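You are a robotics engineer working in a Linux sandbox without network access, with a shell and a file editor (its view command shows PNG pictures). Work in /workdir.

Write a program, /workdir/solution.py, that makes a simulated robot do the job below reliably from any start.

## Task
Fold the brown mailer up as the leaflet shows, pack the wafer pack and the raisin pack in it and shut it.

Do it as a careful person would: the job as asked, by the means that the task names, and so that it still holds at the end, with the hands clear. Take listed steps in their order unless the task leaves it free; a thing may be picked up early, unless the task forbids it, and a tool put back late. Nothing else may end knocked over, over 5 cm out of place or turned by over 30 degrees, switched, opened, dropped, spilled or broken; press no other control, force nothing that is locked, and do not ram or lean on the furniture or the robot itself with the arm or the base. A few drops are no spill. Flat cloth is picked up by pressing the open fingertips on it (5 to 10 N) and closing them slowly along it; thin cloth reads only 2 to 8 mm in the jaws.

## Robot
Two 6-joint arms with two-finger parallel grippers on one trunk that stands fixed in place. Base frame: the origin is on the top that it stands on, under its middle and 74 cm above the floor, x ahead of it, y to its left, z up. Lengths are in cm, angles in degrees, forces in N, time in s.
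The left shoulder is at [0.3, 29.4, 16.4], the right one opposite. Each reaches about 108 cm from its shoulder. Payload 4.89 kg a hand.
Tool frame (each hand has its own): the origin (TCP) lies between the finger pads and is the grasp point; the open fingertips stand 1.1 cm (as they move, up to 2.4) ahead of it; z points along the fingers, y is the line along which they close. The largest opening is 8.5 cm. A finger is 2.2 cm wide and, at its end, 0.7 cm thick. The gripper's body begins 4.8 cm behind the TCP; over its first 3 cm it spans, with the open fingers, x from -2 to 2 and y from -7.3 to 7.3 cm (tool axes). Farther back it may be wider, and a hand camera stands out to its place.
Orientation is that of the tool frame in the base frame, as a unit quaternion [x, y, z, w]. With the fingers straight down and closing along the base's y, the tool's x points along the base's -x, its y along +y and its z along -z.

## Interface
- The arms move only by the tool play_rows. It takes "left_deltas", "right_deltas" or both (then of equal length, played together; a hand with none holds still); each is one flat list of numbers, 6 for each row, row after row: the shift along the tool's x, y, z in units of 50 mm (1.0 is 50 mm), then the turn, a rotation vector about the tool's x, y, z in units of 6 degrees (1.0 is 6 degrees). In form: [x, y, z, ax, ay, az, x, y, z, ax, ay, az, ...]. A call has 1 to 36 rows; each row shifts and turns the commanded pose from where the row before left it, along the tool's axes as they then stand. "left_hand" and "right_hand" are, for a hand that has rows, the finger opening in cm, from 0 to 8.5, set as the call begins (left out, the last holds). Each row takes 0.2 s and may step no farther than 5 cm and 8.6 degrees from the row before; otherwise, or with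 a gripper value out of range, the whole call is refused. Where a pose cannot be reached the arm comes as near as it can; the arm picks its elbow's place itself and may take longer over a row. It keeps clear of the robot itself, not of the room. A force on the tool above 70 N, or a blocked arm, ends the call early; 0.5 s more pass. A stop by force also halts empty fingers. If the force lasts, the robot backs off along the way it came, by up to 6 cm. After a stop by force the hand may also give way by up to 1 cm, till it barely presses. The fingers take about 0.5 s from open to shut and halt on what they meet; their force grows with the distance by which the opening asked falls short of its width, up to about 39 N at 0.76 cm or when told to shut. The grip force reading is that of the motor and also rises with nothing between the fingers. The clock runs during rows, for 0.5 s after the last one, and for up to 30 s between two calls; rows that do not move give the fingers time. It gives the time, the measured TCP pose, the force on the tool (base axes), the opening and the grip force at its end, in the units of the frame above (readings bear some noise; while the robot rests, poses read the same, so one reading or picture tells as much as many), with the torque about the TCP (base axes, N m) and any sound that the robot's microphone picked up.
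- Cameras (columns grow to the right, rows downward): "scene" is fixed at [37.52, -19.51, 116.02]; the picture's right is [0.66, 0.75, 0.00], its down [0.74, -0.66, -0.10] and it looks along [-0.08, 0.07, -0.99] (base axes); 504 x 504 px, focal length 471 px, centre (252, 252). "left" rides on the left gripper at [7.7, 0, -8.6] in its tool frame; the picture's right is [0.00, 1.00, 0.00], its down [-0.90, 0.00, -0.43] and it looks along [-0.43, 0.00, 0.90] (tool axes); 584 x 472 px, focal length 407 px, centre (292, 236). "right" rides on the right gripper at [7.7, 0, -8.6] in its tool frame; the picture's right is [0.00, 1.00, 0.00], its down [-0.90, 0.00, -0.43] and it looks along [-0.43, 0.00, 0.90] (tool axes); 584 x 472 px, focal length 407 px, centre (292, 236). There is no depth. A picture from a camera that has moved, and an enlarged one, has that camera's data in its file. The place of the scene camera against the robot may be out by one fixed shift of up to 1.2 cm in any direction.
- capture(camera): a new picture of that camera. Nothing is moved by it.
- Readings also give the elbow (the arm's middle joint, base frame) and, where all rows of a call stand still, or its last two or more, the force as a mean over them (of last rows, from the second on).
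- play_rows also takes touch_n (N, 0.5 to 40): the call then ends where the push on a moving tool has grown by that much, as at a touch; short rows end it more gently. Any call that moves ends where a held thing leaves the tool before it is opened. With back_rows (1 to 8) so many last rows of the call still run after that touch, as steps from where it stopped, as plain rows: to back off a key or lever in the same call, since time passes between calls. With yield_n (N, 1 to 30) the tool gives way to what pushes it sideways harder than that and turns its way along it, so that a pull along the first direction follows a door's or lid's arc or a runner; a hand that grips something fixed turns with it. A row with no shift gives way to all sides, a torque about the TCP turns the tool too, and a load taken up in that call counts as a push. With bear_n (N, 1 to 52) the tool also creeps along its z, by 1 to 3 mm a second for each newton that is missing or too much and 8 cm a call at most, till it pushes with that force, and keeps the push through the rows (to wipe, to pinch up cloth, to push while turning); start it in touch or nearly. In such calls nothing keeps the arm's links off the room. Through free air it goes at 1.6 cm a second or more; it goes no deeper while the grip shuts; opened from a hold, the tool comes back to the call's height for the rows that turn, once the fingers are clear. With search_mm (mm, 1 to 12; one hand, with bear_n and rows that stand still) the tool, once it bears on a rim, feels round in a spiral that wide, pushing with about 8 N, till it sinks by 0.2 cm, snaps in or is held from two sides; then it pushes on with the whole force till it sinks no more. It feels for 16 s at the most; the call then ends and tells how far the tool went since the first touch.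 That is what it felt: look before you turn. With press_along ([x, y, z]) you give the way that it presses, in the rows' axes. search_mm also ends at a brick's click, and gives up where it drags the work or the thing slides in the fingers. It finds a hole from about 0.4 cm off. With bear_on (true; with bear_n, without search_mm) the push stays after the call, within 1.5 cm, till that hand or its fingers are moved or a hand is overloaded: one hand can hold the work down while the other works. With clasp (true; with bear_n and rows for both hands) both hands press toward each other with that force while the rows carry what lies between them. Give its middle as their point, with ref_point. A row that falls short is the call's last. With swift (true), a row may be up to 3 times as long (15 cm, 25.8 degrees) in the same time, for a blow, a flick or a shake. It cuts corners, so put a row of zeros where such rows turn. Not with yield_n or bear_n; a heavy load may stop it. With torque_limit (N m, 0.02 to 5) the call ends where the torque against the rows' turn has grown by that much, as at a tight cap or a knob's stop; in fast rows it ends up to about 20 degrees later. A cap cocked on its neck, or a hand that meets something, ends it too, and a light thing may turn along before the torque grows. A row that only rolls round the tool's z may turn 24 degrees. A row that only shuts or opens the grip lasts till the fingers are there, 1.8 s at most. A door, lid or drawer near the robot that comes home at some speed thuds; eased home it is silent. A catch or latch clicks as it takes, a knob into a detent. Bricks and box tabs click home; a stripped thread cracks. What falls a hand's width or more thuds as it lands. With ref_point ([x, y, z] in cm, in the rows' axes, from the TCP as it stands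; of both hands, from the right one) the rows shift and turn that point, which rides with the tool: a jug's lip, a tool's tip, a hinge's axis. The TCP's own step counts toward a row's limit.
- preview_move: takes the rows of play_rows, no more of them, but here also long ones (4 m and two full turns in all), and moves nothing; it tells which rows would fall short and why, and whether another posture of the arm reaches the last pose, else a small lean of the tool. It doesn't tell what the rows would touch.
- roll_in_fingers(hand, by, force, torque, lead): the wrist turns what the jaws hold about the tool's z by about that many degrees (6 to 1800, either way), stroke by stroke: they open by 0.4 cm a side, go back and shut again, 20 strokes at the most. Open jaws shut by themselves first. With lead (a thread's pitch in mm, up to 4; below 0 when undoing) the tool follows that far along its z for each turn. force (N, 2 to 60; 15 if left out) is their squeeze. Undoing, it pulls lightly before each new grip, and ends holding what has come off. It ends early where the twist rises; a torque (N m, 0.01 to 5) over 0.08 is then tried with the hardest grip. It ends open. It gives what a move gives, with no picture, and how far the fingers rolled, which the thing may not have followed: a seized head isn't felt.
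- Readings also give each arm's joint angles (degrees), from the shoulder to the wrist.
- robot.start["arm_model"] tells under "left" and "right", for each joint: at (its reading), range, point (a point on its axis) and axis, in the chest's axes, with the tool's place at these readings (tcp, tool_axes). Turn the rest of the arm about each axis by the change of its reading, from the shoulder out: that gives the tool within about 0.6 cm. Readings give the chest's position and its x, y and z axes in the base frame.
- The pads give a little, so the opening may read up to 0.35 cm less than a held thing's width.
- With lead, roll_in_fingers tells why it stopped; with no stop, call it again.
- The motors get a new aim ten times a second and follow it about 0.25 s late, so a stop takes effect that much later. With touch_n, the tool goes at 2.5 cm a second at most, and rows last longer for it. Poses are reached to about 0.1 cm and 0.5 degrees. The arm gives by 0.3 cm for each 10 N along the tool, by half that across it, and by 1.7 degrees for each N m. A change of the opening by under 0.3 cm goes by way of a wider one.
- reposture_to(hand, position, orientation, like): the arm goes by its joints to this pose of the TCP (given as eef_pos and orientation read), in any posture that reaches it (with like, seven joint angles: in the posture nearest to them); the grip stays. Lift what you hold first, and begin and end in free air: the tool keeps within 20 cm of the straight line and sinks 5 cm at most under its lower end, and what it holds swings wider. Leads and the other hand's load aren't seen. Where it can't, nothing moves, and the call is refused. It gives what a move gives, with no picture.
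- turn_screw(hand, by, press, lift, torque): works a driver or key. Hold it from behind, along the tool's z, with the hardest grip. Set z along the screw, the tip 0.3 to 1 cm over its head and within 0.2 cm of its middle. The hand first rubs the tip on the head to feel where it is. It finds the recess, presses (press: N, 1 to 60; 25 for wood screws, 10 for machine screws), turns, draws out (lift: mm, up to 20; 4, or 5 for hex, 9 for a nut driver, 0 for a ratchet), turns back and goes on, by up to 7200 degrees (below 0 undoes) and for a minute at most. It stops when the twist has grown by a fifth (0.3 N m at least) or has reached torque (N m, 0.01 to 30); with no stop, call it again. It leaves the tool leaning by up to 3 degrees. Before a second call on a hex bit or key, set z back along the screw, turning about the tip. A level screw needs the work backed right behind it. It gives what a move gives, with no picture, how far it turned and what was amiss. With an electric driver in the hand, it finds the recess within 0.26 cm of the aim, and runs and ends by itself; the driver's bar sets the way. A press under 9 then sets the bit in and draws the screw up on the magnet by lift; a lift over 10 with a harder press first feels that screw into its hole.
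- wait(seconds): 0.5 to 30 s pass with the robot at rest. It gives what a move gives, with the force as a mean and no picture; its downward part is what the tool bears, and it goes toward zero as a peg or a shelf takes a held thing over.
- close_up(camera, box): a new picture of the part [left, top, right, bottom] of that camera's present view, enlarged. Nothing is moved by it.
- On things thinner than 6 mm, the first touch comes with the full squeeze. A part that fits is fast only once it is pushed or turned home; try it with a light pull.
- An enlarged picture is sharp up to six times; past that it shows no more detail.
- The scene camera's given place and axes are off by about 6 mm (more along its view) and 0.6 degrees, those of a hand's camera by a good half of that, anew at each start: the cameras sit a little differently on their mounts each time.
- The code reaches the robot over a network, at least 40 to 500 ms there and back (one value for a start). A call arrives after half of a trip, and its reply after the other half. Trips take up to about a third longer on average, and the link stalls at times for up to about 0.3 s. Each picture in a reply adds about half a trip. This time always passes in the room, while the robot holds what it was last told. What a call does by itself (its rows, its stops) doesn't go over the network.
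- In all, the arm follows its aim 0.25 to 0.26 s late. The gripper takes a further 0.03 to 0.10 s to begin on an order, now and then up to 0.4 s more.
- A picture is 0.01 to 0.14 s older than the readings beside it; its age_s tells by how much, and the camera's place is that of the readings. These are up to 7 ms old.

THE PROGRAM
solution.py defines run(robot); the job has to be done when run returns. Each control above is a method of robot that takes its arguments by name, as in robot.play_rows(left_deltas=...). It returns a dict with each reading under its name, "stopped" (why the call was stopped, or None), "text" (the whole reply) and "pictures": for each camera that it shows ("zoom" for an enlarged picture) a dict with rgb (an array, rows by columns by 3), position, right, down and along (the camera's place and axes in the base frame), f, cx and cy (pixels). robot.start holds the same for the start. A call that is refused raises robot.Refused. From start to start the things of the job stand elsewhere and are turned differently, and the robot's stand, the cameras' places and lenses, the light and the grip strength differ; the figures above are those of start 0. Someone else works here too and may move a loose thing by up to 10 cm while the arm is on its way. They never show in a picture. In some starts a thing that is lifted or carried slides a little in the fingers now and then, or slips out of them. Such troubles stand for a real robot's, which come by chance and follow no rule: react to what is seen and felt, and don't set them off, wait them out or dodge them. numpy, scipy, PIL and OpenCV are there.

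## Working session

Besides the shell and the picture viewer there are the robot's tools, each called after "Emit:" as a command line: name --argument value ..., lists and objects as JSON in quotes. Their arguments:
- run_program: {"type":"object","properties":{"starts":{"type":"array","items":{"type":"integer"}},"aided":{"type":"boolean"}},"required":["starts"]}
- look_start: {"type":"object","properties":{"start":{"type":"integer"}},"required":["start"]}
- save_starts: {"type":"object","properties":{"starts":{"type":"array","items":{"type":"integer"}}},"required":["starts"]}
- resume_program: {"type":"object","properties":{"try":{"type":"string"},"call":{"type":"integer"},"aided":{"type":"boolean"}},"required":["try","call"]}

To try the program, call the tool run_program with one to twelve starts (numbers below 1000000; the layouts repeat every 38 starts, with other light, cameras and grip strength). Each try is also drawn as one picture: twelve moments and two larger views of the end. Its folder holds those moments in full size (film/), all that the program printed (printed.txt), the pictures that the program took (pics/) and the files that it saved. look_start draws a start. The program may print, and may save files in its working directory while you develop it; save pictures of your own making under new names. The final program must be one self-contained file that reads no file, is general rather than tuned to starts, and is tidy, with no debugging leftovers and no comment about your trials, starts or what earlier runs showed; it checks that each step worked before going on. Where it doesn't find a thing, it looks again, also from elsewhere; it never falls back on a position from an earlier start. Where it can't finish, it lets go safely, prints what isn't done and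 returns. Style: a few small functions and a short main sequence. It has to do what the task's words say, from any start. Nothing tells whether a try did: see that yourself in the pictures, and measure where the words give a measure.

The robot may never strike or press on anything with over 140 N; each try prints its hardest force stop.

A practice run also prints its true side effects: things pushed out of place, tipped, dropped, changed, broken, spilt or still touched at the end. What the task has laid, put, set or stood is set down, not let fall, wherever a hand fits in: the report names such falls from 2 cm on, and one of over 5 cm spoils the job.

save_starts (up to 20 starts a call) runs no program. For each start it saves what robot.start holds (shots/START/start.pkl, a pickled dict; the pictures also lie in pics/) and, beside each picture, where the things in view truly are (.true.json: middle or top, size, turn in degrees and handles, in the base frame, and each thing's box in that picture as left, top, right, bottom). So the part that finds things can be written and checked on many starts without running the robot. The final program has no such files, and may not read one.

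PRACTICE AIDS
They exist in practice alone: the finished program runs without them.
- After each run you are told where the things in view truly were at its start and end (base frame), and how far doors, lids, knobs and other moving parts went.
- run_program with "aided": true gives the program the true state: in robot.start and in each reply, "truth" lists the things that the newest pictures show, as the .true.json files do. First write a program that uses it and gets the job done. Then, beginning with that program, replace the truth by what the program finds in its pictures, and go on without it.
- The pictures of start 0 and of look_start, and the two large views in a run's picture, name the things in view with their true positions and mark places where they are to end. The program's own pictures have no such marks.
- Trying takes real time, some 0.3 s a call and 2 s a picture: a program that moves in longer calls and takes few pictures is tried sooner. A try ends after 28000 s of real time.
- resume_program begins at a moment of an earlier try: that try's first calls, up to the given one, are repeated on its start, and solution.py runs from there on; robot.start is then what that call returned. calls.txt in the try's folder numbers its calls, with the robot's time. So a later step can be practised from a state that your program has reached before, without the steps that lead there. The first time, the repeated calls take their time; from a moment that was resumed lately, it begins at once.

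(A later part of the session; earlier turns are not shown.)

Emit:
run_program --starts '[200,201,202]'

```text
start 200: the program ran to its end; ended at 935 s after 413 calls; force stops 0; side effects: none; picture: runs/096_start200/film.png
truly, at the start (base frame, cm): brown mailer middle [22.7, 3.5, 0.2], turned 108.0 degrees; wafer pack middle [20.3, -25.2, 0.9], turned -175.0 degrees; brown mailer inside top [22.3, 3.4, 0.3], turned 108.0 degrees; raisin pack middle [27.8, 35.8, 0.9], turned -163.0 degrees; brown mailer left front ear middle [34.4, -4.8, 0.2], turned to -0.0 degrees (shut 90.0, open 0.0); brown mailer left inner wall middle [28.6, -15.0, 0.2], turned to 0.0 degrees (shut 90.0, open 0.0); brown mailer left wall top middle [27.5, -11.7, 0.2], turned to 0.0 degrees (shut 90.0, open 0.0); brown mailer front wall middle [31.0, 6.2, 0.2], turned to 0.0 degrees (shut 90.0, open 0.0); brown mailer left outer wall middle [26.5, -8.4, 0.2], turned to -0.0 degrees (shut 90.0, open 0.0)
truly, at the end (base frame, cm): brown mailer middle [24.8, 4.0, 0.2], turned 65.0 degrees; brown mailer right wall top middle [28.6, 12.2, 6.5], turned to 90.8 degrees (shut 90.0, open 0.0); brown mailer right back ear middle [25.5, 13.6, 3.4], turned to 89.5 degrees (shut 90.0, open 0.0); brown mailer right outer wall middle [28.7, 12.5, 3.3], turned to 89.5 degrees (shut 90.0, open 0.0); brown mailer right inner wall middle [28.4, 11.9, 3.3], turned to 88.5 degrees (shut 90.0, open 0.0); brown mailer right front ear middle [31.7, 10.8, 3.4], turned to 89.5 degrees (shut 90.0, open 0.0); brown mailer lid middle [24.2, 4.3, 6.5], turned to 94.0 degrees (shut 90.0, open 0.0)
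truly, parts that move: brown mailer left front ear turns from 90 (shut) to 0 (open) degrees: -0 at the start, -68.8 to 150.9 on the way, 89.4 at the end; brown mailer left inner wall turns from 90 (shut) to 0 (open) degrees: 0 at the start, 0 to 131.7 on the way, 90.8 at the end; brown mailer left wall top turns from 90 (shut) to 0 (open) degrees: 0 at the start, -1.3 to 90 on the way, 88.5 at the end; brown mailer front wall turns from 90 (shut) to 0 (open) degrees: 0 at the start, 0 to 160 on the way, 84.9 at the end; brown mailer left outer wall turns from 90 (shut) to 0 (open) degrees: -0 at the start, -0.1 to 90.4 on the way, 89.5 at the end; brown mailer right front ear turns from 90 (shut) to 0 (open) degrees: -0 at the start, -68.8 to 156.1 on the way, 89.5 at the end; brown mailer right inner wall turns from 90 (shut) to 0 (open) degrees: 0 at the start, 0 to 137.5 on the way, 88.5 at the end; brown mailer right wall top turns from 90 (shut) to 0 (open) degrees: 0 at the start, -0.1 to 93.1 on the way, 90.8 at the end
[1-15] 25s fetch>find_blank
[16-20] 30s fetch>find_pack
[21-91] 181s fetch>drag_blank
[92-99] 197s fetch>find_blank
[100-131] 280s raise_back_wall
[132-144] 312s raise_front_wall
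[145-148] 322s hold
[149-149] 324s 
[150-161] 356s fold_side>fold_ears
[162-184] 403s fold_side>roll_side
   ! 196 ['seat_tabs', 'grip'] right hand out of reach, approached as far as the arm can: row 1 (row 1: the arm can't take that pose from this posture; short by 0.0 cm and 3.0 degrees)
[185-201] 442s fold_side>seat_tabs
[202-207] 458s take_over
[208-210] 466s slide_box
[211-222] 498s fold_side>fold_ears
[223-245] 546s fold_side>roll_side
[246-255] 566s fold_side>seat_tabs
[256-257] 572s rest
[258-261] 580s slide_box
[262-269] 603s fold_wing
[270-279] 629s fold_tuck_flap
[280-287] 646s take_over
[288-290] 655s slide_box
[291-298] 678s fold_wing
[299-300] 684s make_way
[301-302] 691s slide_box
[303-304] 694s back_off
[305-306] 698s pack_box>make_way
[307-335] 766s pack_box>put_in
[336-340] 777s pack_box>push_back
[341-375] 847s pack_box>put_in
[376-377] 852s pack_box>make_way
[378-383] 864s shut>find_box
[384-403] 908s shut>swing_lid
[404-411] 925s shut>find_box
[412-413] 934s make_way

start 201: the program ran to its end; ended at 770 s after 374 calls; force stops 0; side effects: none; picture: runs/096_start201/film.png
truly, at the start (base frame, cm): brown mailer middle [28.1, 8.2, 0.2], turned 95.0 degrees; wafer pack middle [8.0, -26.7, 0.9], turned -161.0 degrees; brown mailer inside top [27.7, 8.2, 0.3], turned 95.0 degrees; raisin pack middle [14.5, 29.9, 0.9], turned 90.0 degrees; brown mailer left front ear middle [37.8, -2.5, 0.2], turned to -0.0 degrees (shut 90.0, open 0.0); brown mailer front wall middle [36.9, 9.0, 0.2], turned to 0.0 degrees (shut 90.0, open 0.0); brown mailer left wall top middle [29.6, -7.7, 0.2], turned to 0.0 degrees (shut 90.0, open 0.0); brown mailer left outer wall middle [29.3, -4.3, 0.2], turned to -0.0 degrees (shut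 90.0, open 0.0); brown mailer left inner wall middle [29.9, -11.1, 0.2], turned to 0.0 degrees (shut 90.0, open 0.0); brown mailer right front ear middle [35.7, 20.4, 0.2], turned to -0.0 degrees (shut 90.0, open 0.0)
truly, at the end (base frame, cm): brown mailer middle [24.7, 4.2, 0.2], turned 65.0 degrees; brown mailer right wall top middle [28.5, 12.4, 6.5], turned to 90.9 degrees (shut 90.0, open 0.0); brown mailer right back ear middle [25.4, 13.8, 3.4], turned to 89.4 degrees (shut 90.0, open 0.0); brown mailer right outer wall middle [28.6, 12.7, 3.3], turned to 89.5 degrees (shut 90.0, open 0.0); brown mailer right inner wall middle [28.3, 12.0, 3.3], turned to 88.5 degrees (shut 90.0, open 0.0); brown mailer right front ear middle [31.6, 10.9, 3.4], turned to 89.4 degrees (shut 90.0, open 0.0); brown mailer lid middle [24.1, 4.5, 6.5], turned to 94.2 degrees (shut 90.0, open 0.0)
truly, parts that move: brown mailer left front ear turns from 90 (shut) to 0 (open) degrees: -0 at the start, -67.4 to 150.2 on the way, 89.4 at the end; brown mailer front wall turns from 90 (shut) to 0 (open) degrees: 0 at the start, 0 to 159.9 on the way, 84.6 at the end; brown mailer left wall top turns from 90 (shut) to 0 (open) degrees: 0 at the start, -1.4 to 89.2 on the way, 87.7 at the end; brown mailer left outer wall turns from 90 (shut) to 0 (open) degrees: -0 at the start, -0.1 to 90.5 on the way, 89.5 at the end; brown mailer left inner wall turns from 90 (shut) to 0 (open) degrees: 0 at the start, 0 to 132 on the way, 91.6 at the end; brown mailer right front ear turns from 90 (shut) to 0 (open) degrees: -0 at the start, -67.4 to 155.4 on the way, 89.4 at the end; brown mailer right wall top turns from 90 (shut) to 0 (open) degrees: 0 at the start, -0.1 to 92.2 on the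 way, 90.9 at the end; brown mailer right inner wall turns from 90 (shut) to 0 (open) degrees: 0 at the start, -0.1 to 136.8 on the way, 88.5 at the end
[1-15] 22s fetch>find_blank
[16-27] 49s fetch>find_pack
[28-67] 120s fetch>drag_blank
[68-75] 136s fetch>find_blank
[76-109] 212s raise_back_wall
[110-122] 242s raise_front_wall
[123-126] 251s hold
[127-127] 253s 
[128-139] 282s fold_side>fold_ears
[140-163] 326s fold_side>roll_side
[164-175] 352s fold_side>seat_tabs
[176-181] 366s take_over
[182-184] 374s slide_box
[185-196] 404s fold_side>fold_ears
[197-219] 446s fold_side>roll_side
[220-228] 463s fold_side>seat_tabs
[229-230] 468s rest
[231-234] 476s slide_box
[235-242] 496s fold_wing
[243-252] 521s fold_tuck_flap
[253-260] 536s take_over
[261-263] 544s slide_box
[264-271] 566s fold_wing
[272-273] 573s make_way
[274-275] 578s slide_box
[276-277] 581s back_off
[278-279] 585s pack_box>make_way
   ! 290 ['move_pack', 'pick'] left hand out of reach, approached as far as the arm can: row 6 (row 6: the arm would meet the robot's body; short by 0.4 cm and 0.0 degrees)
[280-298] 623s pack_box>put_in
[299-303] 633s pack_box>push_back
[304-337] 689s pack_box>put_in
[338-339] 694s pack_box>make_way
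[340-345] 705s shut>find_box
[346-364] 746s shut>swing_lid
[365-372] 761s shut>find_box
[373-374] 770s make_way

start 202: the program ran to its end; ended at 807 s after 404 calls; force stops 0; side effects: none; picture: runs/096_start202/film.png
truly, at the start (base frame, cm): brown mailer middle [17.0, 4.3, 0.2], turned 89.0 degrees; wafer pack middle [26.9, -27.5, 0.9], turned 26.0 degrees; brown mailer inside top [16.6, 4.3, 0.3], turned 89.0 degrees; raisin pack middle [17.8, 36.5, 0.9], turned 130.0 degrees; brown mailer left front ear middle [25.5, -7.3, 0.2], turned to -0.0 degrees (shut 90.0, open 0.0); brown mailer front wall middle [25.8, 4.2, 0.2], turned to 0.0 degrees (shut 90.0, open 0.0)
truly, at the end (base frame, cm): brown mailer middle [24.7, 4.0, 0.2], turned 65.0 degrees; brown mailer right wall top middle [28.5, 12.2, 6.4], turned to 91.4 degrees (shut 90.0, open 0.0); brown mailer right back ear middle [25.4, 13.6, 3.4], turned to 89.5 degrees (shut 90.0, open 0.0); brown mailer right outer wall middle [28.6, 12.5, 3.3], turned to 89.5 degrees (shut 90.0, open 0.0); brown mailer right inner wall middle [28.3, 11.9, 3.3], turned to 88.0 degrees (shut 90.0, open 0.0); brown mailer right front ear middle [31.6, 10.7, 3.4], turned to 89.4 degrees (shut 90.0, open 0.0); brown mailer lid middle [24.1, 4.3, 6.4], turned to 94.8 degrees (shut 90.0, open 0.0)
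truly, parts that move: brown mailer left front ear turns from 90 (shut) to 0 (open) degrees: -0 at the start, -65.9 to 154.1 on the way, 89.4 at the end; brown mailer front wall turns from 90 (shut) to 0 (open) degrees: 0 at the start, 0 to 159.4 on the way, 84.8 at the end; brown mailer right front ear turns from 90 (shut) to 0 (open) degrees: -0 at the start, -65.9 to 159.4 on the way, 89.4 at the end; brown mailer right inner wall turns from 90 (shut) to 0 (open) degrees: 0 at the start, 0 to 137.3 on the way, 88 at the end; brown mailer right outer wall turns from 90 (shut) to 0 (open) degrees: -0 at the start, -0.1 to 90.5 on the way, 89.5 at the end; brown mailer back wall turns from 90 (shut) to 0 (open) degrees: -0 at the start, -0 to 153.9 on the way, 85 at the end; brown mailer right lid wing turns from 90 (shut) to 0 (open) degrees: 0 at the start, 0 to 170 on the way, 97 at the end; brown mailer left inner wall turns from 90 (shut) to 0 (open) degrees: 0 at the start, 0 to 129.2 on the way, 91.3 at the end
[1-15] 22s fetch>find_blank
[16-25] 39s fetch>find_pack
[26-84] 146s fetch>drag_blank
[85-92] 160s fetch>find_blank
[93-125] 235s raise_back_wall
[126-138] 265s raise_front_wall
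[139-142] 274s hold
[143-143] 276s 
[144-155] 305s fold_side>fold_ears
[156-178] 346s fold_side>roll_side
[179-201] 387s fold_side>seat_tabs
[202-207] 402s take_over
[208-210] 409s slide_box
[211-222] 438s fold_side>fold_ears
[223-245] 480s fold_side>roll_side
[246-256] 497s fold_side>seat_tabs
[257-258] 503s rest
[259-262] 511s slide_box
[263-270] 532s fold_wing
[271-280] 556s fold_tuck_flap
[281-288] 571s take_over
[289-291] 580s slide_box
[292-299] 600s fold_wing
[300-301] 606s make_way
[302-303] 612s slide_box
[304-305] 614s back_off
[306-307] 619s pack_box>make_way
[308-321] 643s pack_box>put_in
[322-326] 653s pack_box>push_back
[327-366] 728s pack_box>put_in
[367-368] 734s pack_box>make_way
[369-374] 744s shut>find_box
[375-394] 784s shut>swing_lid
[395-402] 798s shut>find_box
[403-404] 807s make_way
```

```bash
cd /workdir; ls runs/096_start200 runs/096_start200/film; grep -n "put_in\|pick\|carry\|look_into\|deliver\|spot_pack\|lay" runs/096_start200/log.txt | sed -n 1,200p | cut -c1-170 | tail -90
```

```text
runs/096_start200:
calls.txt
film
film.png
log.txt
pics
printed.txt
replies.pkl
solution.py

runs/096_start200/film:
00_0s.png
01_31s.png
02_69s.png
03_113s.png
04_158s.png
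05_230s.png
06_356s.png
07_487s.png
08_603s.png
09_699s.png
10_820s.png
11_935s.png
21:    = spot_pack 25.58,-25.68,100.05 False
25:    = spot_pack 19.62,-25.04,5.17 True
27:    = spot_pack 28.08,34.22,16.96 True
31:    = spot_pack 20.24,-26.19,5.30 True
34:25 pick>travel   l:24.0,-26.2,13.9 F-0,1,0 o8.51/0 | 
35:26 pick>travel   l:23.7,-25.8,13.6 F0,-0,-0 o8.51/0 | 
36:27 move_pack>pick capture left  | 
37:    = spot_pack 20.06,-25.17,4.50 True
38:28 move_pack>pick   l:21.4,-25.1,5.9 F-0,-0,0 o8.51/0 | 
39:29 move_pack>pick   l:20.8,-25.1,3.0 F1,-0,-0 o8.51/0 | 
40:30 pick>grip   l:20.8,-25.1,3.0 F0,-0,1 o3.92/22 | 
41:31 lay>carry   l:28.6,-45.1,5.9 F0,-1,-0 o3.92/22 | 
42:32 lay>carry   l:28.6,-45.2,4.0 F-1,0,1 o3.92/22 | 
43:33 lay>carry   l:28.6,-45.1,3.0 F0,0,1 o3.92/22 | !! touch 6
45:35 lay>back_off   l:30.3,-44.1,9.8 F-0,-0,0 o8.52/0 | 
49:    = spot_pack 28.08,34.22,16.96 True
52:41 pick>travel   l:31.3,35.3,14.0 F-1,-1,-0 o8.52/0 | 
53:42 pick>travel   l:31.3,35.2,13.5 F2,0,0 o8.52/0 | 
54:43 move_pack>pick capture left  | 
55:    = spot_pack 27.61,35.78,16.90 True
56:44 move_pack>pick   l:28.9,36.1,5.8 F0,-0,-0 o8.52/0 | 
57:45 move_pack>pick   l:28.3,35.9,2.9 F0,1,0 o8.52/0 | 
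58:46 pick>grip   l:28.3,35.9,2.9 F0,0,1 o3.47/0 | 
60:48 pick>back_off   l:31.1,36.9,13.6 F0,-0,-1 o8.51/0 | 
63:51 pick>travel   r:31.0,36.6,13.8 F0,0,-1 o8.51/0 | 
64:52 pick>travel   r:30.9,36.8,13.6 F-0,-1,0 o8.51/0 | 
65:53 move_pack>pick capture right  | 
66:    = spot_pack 31.56,40.92,17.33 True
69:56 pick>travel   l:34.8,41.9,13.9 F0,-0,0 o8.51/0 | 
70:57 pick>travel   l:34.8,42.0,13.5 F-0,0,0 o8.51/0 | 
71:58 move_pack>pick capture left  | 
72:    = spot_pack 31.21,41.05,16.81 True
73:59 move_pack>pick   l:32.6,41.5,5.8 F-0,0,0 o8.51/0 | 
74:60 move_pack>pick   l:31.7,41.4,2.8 F-0,1,0 o8.51/0 | 
75:61 pick>grip   l:31.7,41.4,2.9 F-0,0,-0 o4.18/28 | 
76:62 lay>carry   l:28.4,45.4,5.8 F0,-0,-0 o4.18/28 | 
77:63 lay>carry   l:28.6,45.4,3.9 F-0,0,-0 o4.18/28 | 
78:64 lay>carry   l:28.5,45.3,2.9 F-1,-0,1 o4.18/28 | !! touch 6
80:66 lay>back_off   l:30.1,44.5,9.7 F0,-1,-1 o8.49/0 | 
334:    = spot_pack None 
338:    = spot_pack None 
344:    = spot_pack 26.55,-46.02,29.95 False
350:    = spot_pack 28.47,-45.42,32.94 True
353:323 pick>travel   r:31.3,-43.5,13.9 F0,0,-1 o8.52/0 | 
354:324 pick>travel   r:31.3,-43.5,13.6 F1,0,0 o8.52/0 | 
355:325 move_pack>pick capture right  | 
356:    = spot_pack 28.24,-45.78,30.32 True
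357:326 move_pack>pick   r:29.4,-45.0,5.8 F1,0,0 o8.52/0 | 
358:327 move_pack>pick   r:28.8,-45.5,2.9 F0,0,1 o8.52/0 | 
359:328 pick>grip   r:28.8,-45.5,2.9 F-0,-0,1 o4.0/28 | 
360:329 deliver>carry   r:24.9,4.5,11.9 F0,0,-1 o4.0/28 | 
361:330 deliver>carry   r:25.0,4.5,4.3 F-0,0,-0 o4.0/28 | 
362:331 deliver>carry   r:25.0,4.5,3.2 F0,0,1 o4.0/27 | !! touch 6
363:332 move_pack>deliver   r:25.0,4.5,3.3 F-0,0,-0 o4.0/27 | 
364:333 deliver>grip   r:25.0,4.5,3.3 F0,-1,0 o4.85/0 | 
365:334 move_pack>deliver   r:28.7,2.7,11.9 F0,0,-1 o4.85/0 | 
366:335 deliver>look_into capture right  | 
367:    = spot_pack 25.08,4.09,65.99 True
368:    = look_into 0.12,-0.04 
375:    = spot_pack 28.28,43.63,149.61 False
381:    = spot_pack 28.04,45.13,149.62 True
384:349 pick>travel   l:31.0,43.3,14.0 F-0,1,0 o8.52/0 | 
385:350 pick>travel   l:31.1,43.4,13.5 F0,0,0 o8.52/0 | 
386:351 move_pack>pick capture left  | 
387:    = spot_pack 28.11,45.65,149.45 True
388:352 move_pack>pick   l:29.1,45.0,5.8 F-1,-0,0 o8.52/0 | 
389:353 move_pack>pick   l:28.5,45.4,2.8 F1,0,-0 o8.52/0 | 
390:354 pick>grip   l:28.5,45.4,2.8 F-1,0,1 o4.21/28 | 
391:355 lay>carry   l:27.4,26.6,5.8 F0,-1,-0 o4.21/28 | 
392:356 lay>carry   l:27.5,26.6,3.8 F-0,1,0 o4.21/28 | 
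393:357 lay>carry   l:27.4,26.7,2.8 F0,0,-0 o4.21/28 | !! touch 6
395:359 lay>back_off   l:28.9,25.9,9.6 F1,-0,-0 o8.55/0 | 
399:    = spot_pack 27.32,25.49,150.38 True
400:363 pick>travel   l:28.3,27.0,14.0 F-0,-0,0 o8.45/0 | 
401:364 pick>travel   l:28.2,27.0,13.3 F0,0,-0 o8.45/0 | 
402:365 move_pack>pick capture left  | 
403:    = spot_pack 26.95,26.78,149.21 True
404:366 move_pack>pick   l:27.3,27.4,5.6 F-2,-0,1 o8.54/0 | 
405:367 move_pack>pick   l:27.0,27.0,2.5 F0,-0,1 o8.48/0 | 
406:368 pick>grip   l:27.0,27.0,2.5 F-0,1,0 o6.2/28 | 
407:369 deliver>carry   l:27.7,2.7,11.2 F-0,-0,-1 o6.2/29 | 
408:370 deliver>carry   l:27.8,2.8,3.7 F0,-0,-1 o6.2/28 | 
409:371 deliver>carry   l:27.8,2.7,3.3 F0,0,0 o6.2/28 | !! touch 4
410:372 move_pack>deliver   l:26.9,3.2,3.3 F0,-1,0 o6.2/28 | 
411:373 deliver>grip   l:26.9,3.2,3.3 F0,-0,1 o7.02/0 | 
412:374 move_pack>deliver   l:28.9,2.1,12.0 F0,-1,-0 o7.02/0 | 
413:375 deliver>look_into capture left  | 
414:    = spot_pack 26.87,3.30,64.53 True
415:    = look_into 0.15,-1.99 
```

View /workdir/runs/096_start200/film.png

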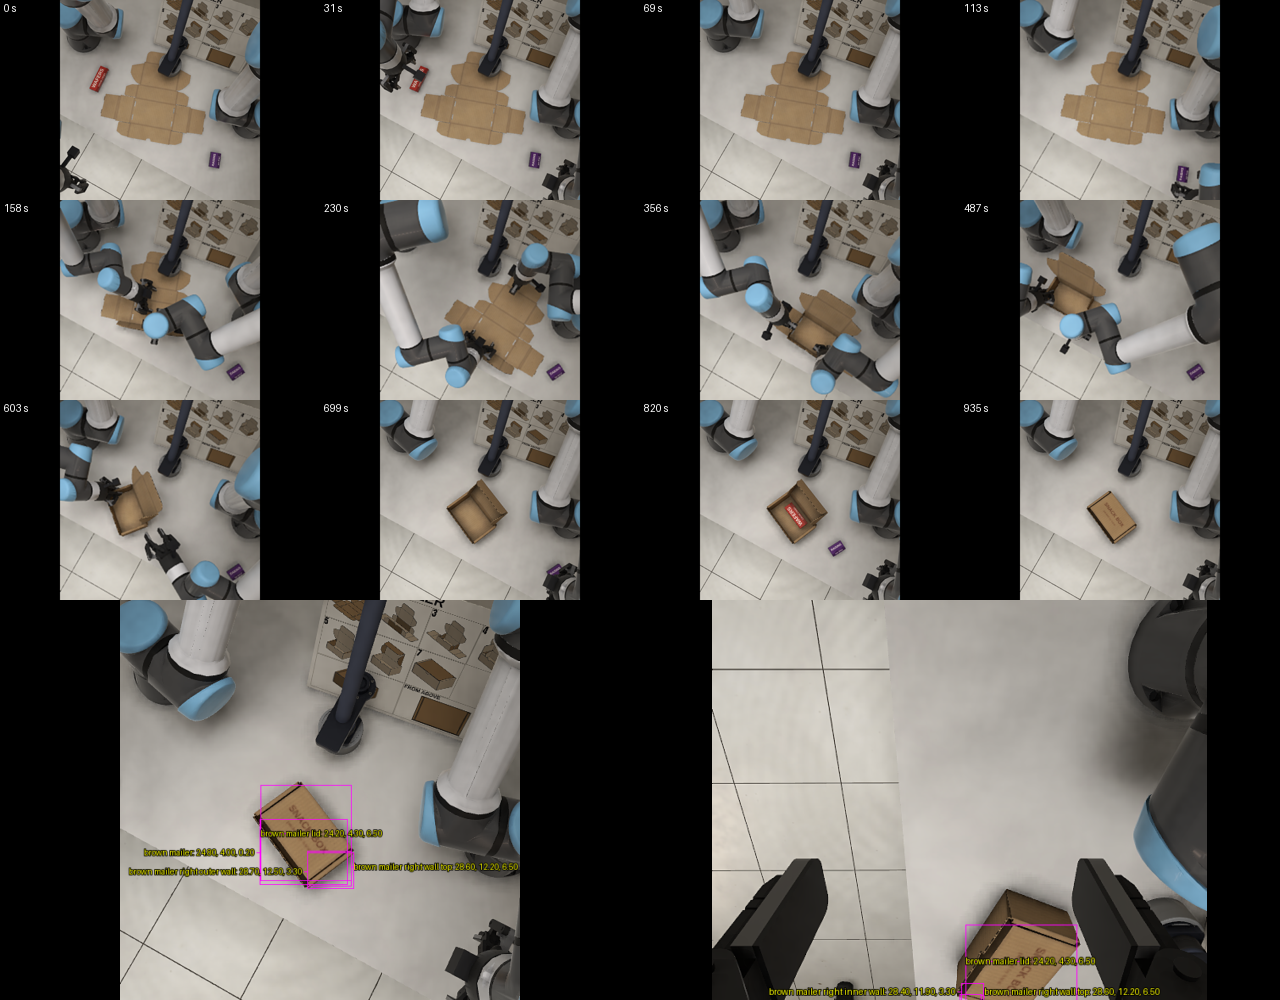

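```bash
cd /workdir; cat > dev/sum.py <<'E'
"""short digest of runs: python dev/sum.py runs/096*"""
import sys,re
for d in sys.argv[1:]:
    L=open(d+'/log.txt').read().split('\n'); print('==',d,[l for l in open(d+'/printed.txt').read().split('\n') if 'Not done' in l or 'FAILED' in l])
    for i,l in enumerate(L):
        if re.search(r'look_into \S|find_box |find_blank \S+,|pick>grip|deliver>grip|left-tool.*|thud',l) and ('left-tool' not in l or 'carry' in l or 'deliver' in l or 'drag' in l or 'slide' in l) and 'capture' not in l: print('  ',l.strip()[:130])
    st=[l for l in L if 'seat_tabs' in l]; print('   seat calls',len(st),'bear',sum('bear' in l for l in st),'clicks',[l.split()[0] for l in L if 'click' in l],'scoop passes',sum('scoop>take' in l and i%1==0 for i,l in enumerate(L)),'nudges',sum('nudge>travel' in l for l in L)//2)
E
python dev/sum.py runs/096*; python - <<'E'
from PIL import Image
ims=[Image.open(f'/workdir/runs/096_start{s}/film.png').crop((0,400,1280,1000)) for s in (201,202)]
o=Image.new('RGB',(1280,1200)); [o.paste(im,(0,600*i)) for i,im in enumerate(ims)]; o.save('/tmp/two.png')
E
```

```text
== runs/096_start200 []
   = find_blank 22.62,3.58,107.79
   30 pick>grip   l:20.8,-25.1,3.0 F0,-0,1 o3.92/22 |
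   46 pick>grip   l:28.3,35.9,2.9 F0,0,1 o3.47/0 |
   61 pick>grip   l:31.7,41.4,2.9 F-0,0,-0 o4.18/28 |
   = find_blank 27.07,15.92,84.50
   328 pick>grip   r:28.8,-45.5,2.9 F-0,-0,1 o4.0/28 |
   333 deliver>grip   r:25.0,4.5,3.3 F0,-1,0 o4.85/0 |
   = look_into 0.12,-0.04
   354 pick>grip   l:28.5,45.4,2.8 F-1,0,1 o4.21/28 |
   368 pick>grip   l:27.0,27.0,2.5 F-0,1,0 o6.2/28 |
   373 deliver>grip   l:26.9,3.2,3.3 F0,-0,1 o7.02/0 |
   = look_into 0.15,-1.99
   = find_box 25.00,4.00,65.00 114.4
   = find_box 25.00,4.00,65.00 0.0
   seat calls 27 bear 6 clicks ['195', '250'] scoop passes 4 nudges 0
== runs/096_start201 []
   = find_blank 28.14,8.12,94.95
   37 pick>grip   l:13.9,29.4,2.9 F1,-0,0 o4.2/26 |
   = find_blank 27.03,15.89,83.79
   291 pick>grip   l:8.6,-26.1,3.9 F1,1,0 o3.94/25 |
   296 deliver>grip   l:25.2,4.5,4.3 F-1,0,1 o4.85/0 |
   = look_into -0.36,0.72
   314 pick>grip   l:27.8,44.5,3.1 F-0,-0,-0 o4.25/34 |
   330 pick>grip   r:27.0,26.7,2.4 F-0,1,1 o6.19/26 |
   335 deliver>grip   r:26.7,3.3,2.8 F-0,0,-0 o7.02/0 |
   = look_into 0.11,-1.83
   = find_box 25.00,4.00,65.00 116.0
   = find_box 25.00,4.00,65.00 8.600000000000001
   seat calls 21 bear 4 clicks ['169', '224'] scoop passes 4 nudges 0
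== runs/096_start202 []
   = find_blank 16.93,4.39,89.25
   35 pick>grip   r:27.1,-27.6,2.8 F0,1,0 o3.96/16 |
   54 pick>grip   l:18.7,35.7,2.8 F0,-0,-0 o4.2/17 |
   = find_blank 26.88,16.12,84.79
   314 pick>grip   r:28.5,-45.7,2.9 F-1,-1,-1 o3.96/16 |
   319 deliver>grip   r:25.1,4.5,3.4 F0,-0,-1 o4.75/0 |
   = look_into 0.07,0.10
   340 pick>grip   l:28.9,44.4,2.9 F0,-0,0 o4.18/16 |
   359 pick>grip   r:27.1,26.4,2.4 F0,-0,-0 o6.19/17 |
   364 deliver>grip   r:26.7,3.1,2.8 F0,0,0 o7.0/0 |
   = look_into -0.23,-1.37
   = find_box 25.00,4.00,65.00 111.96
   = find_box 25.00,4.00,65.00 0.0
   seat calls 34 bear 12 clicks ['193', '250'] scoop passes 4 nudges 0
```

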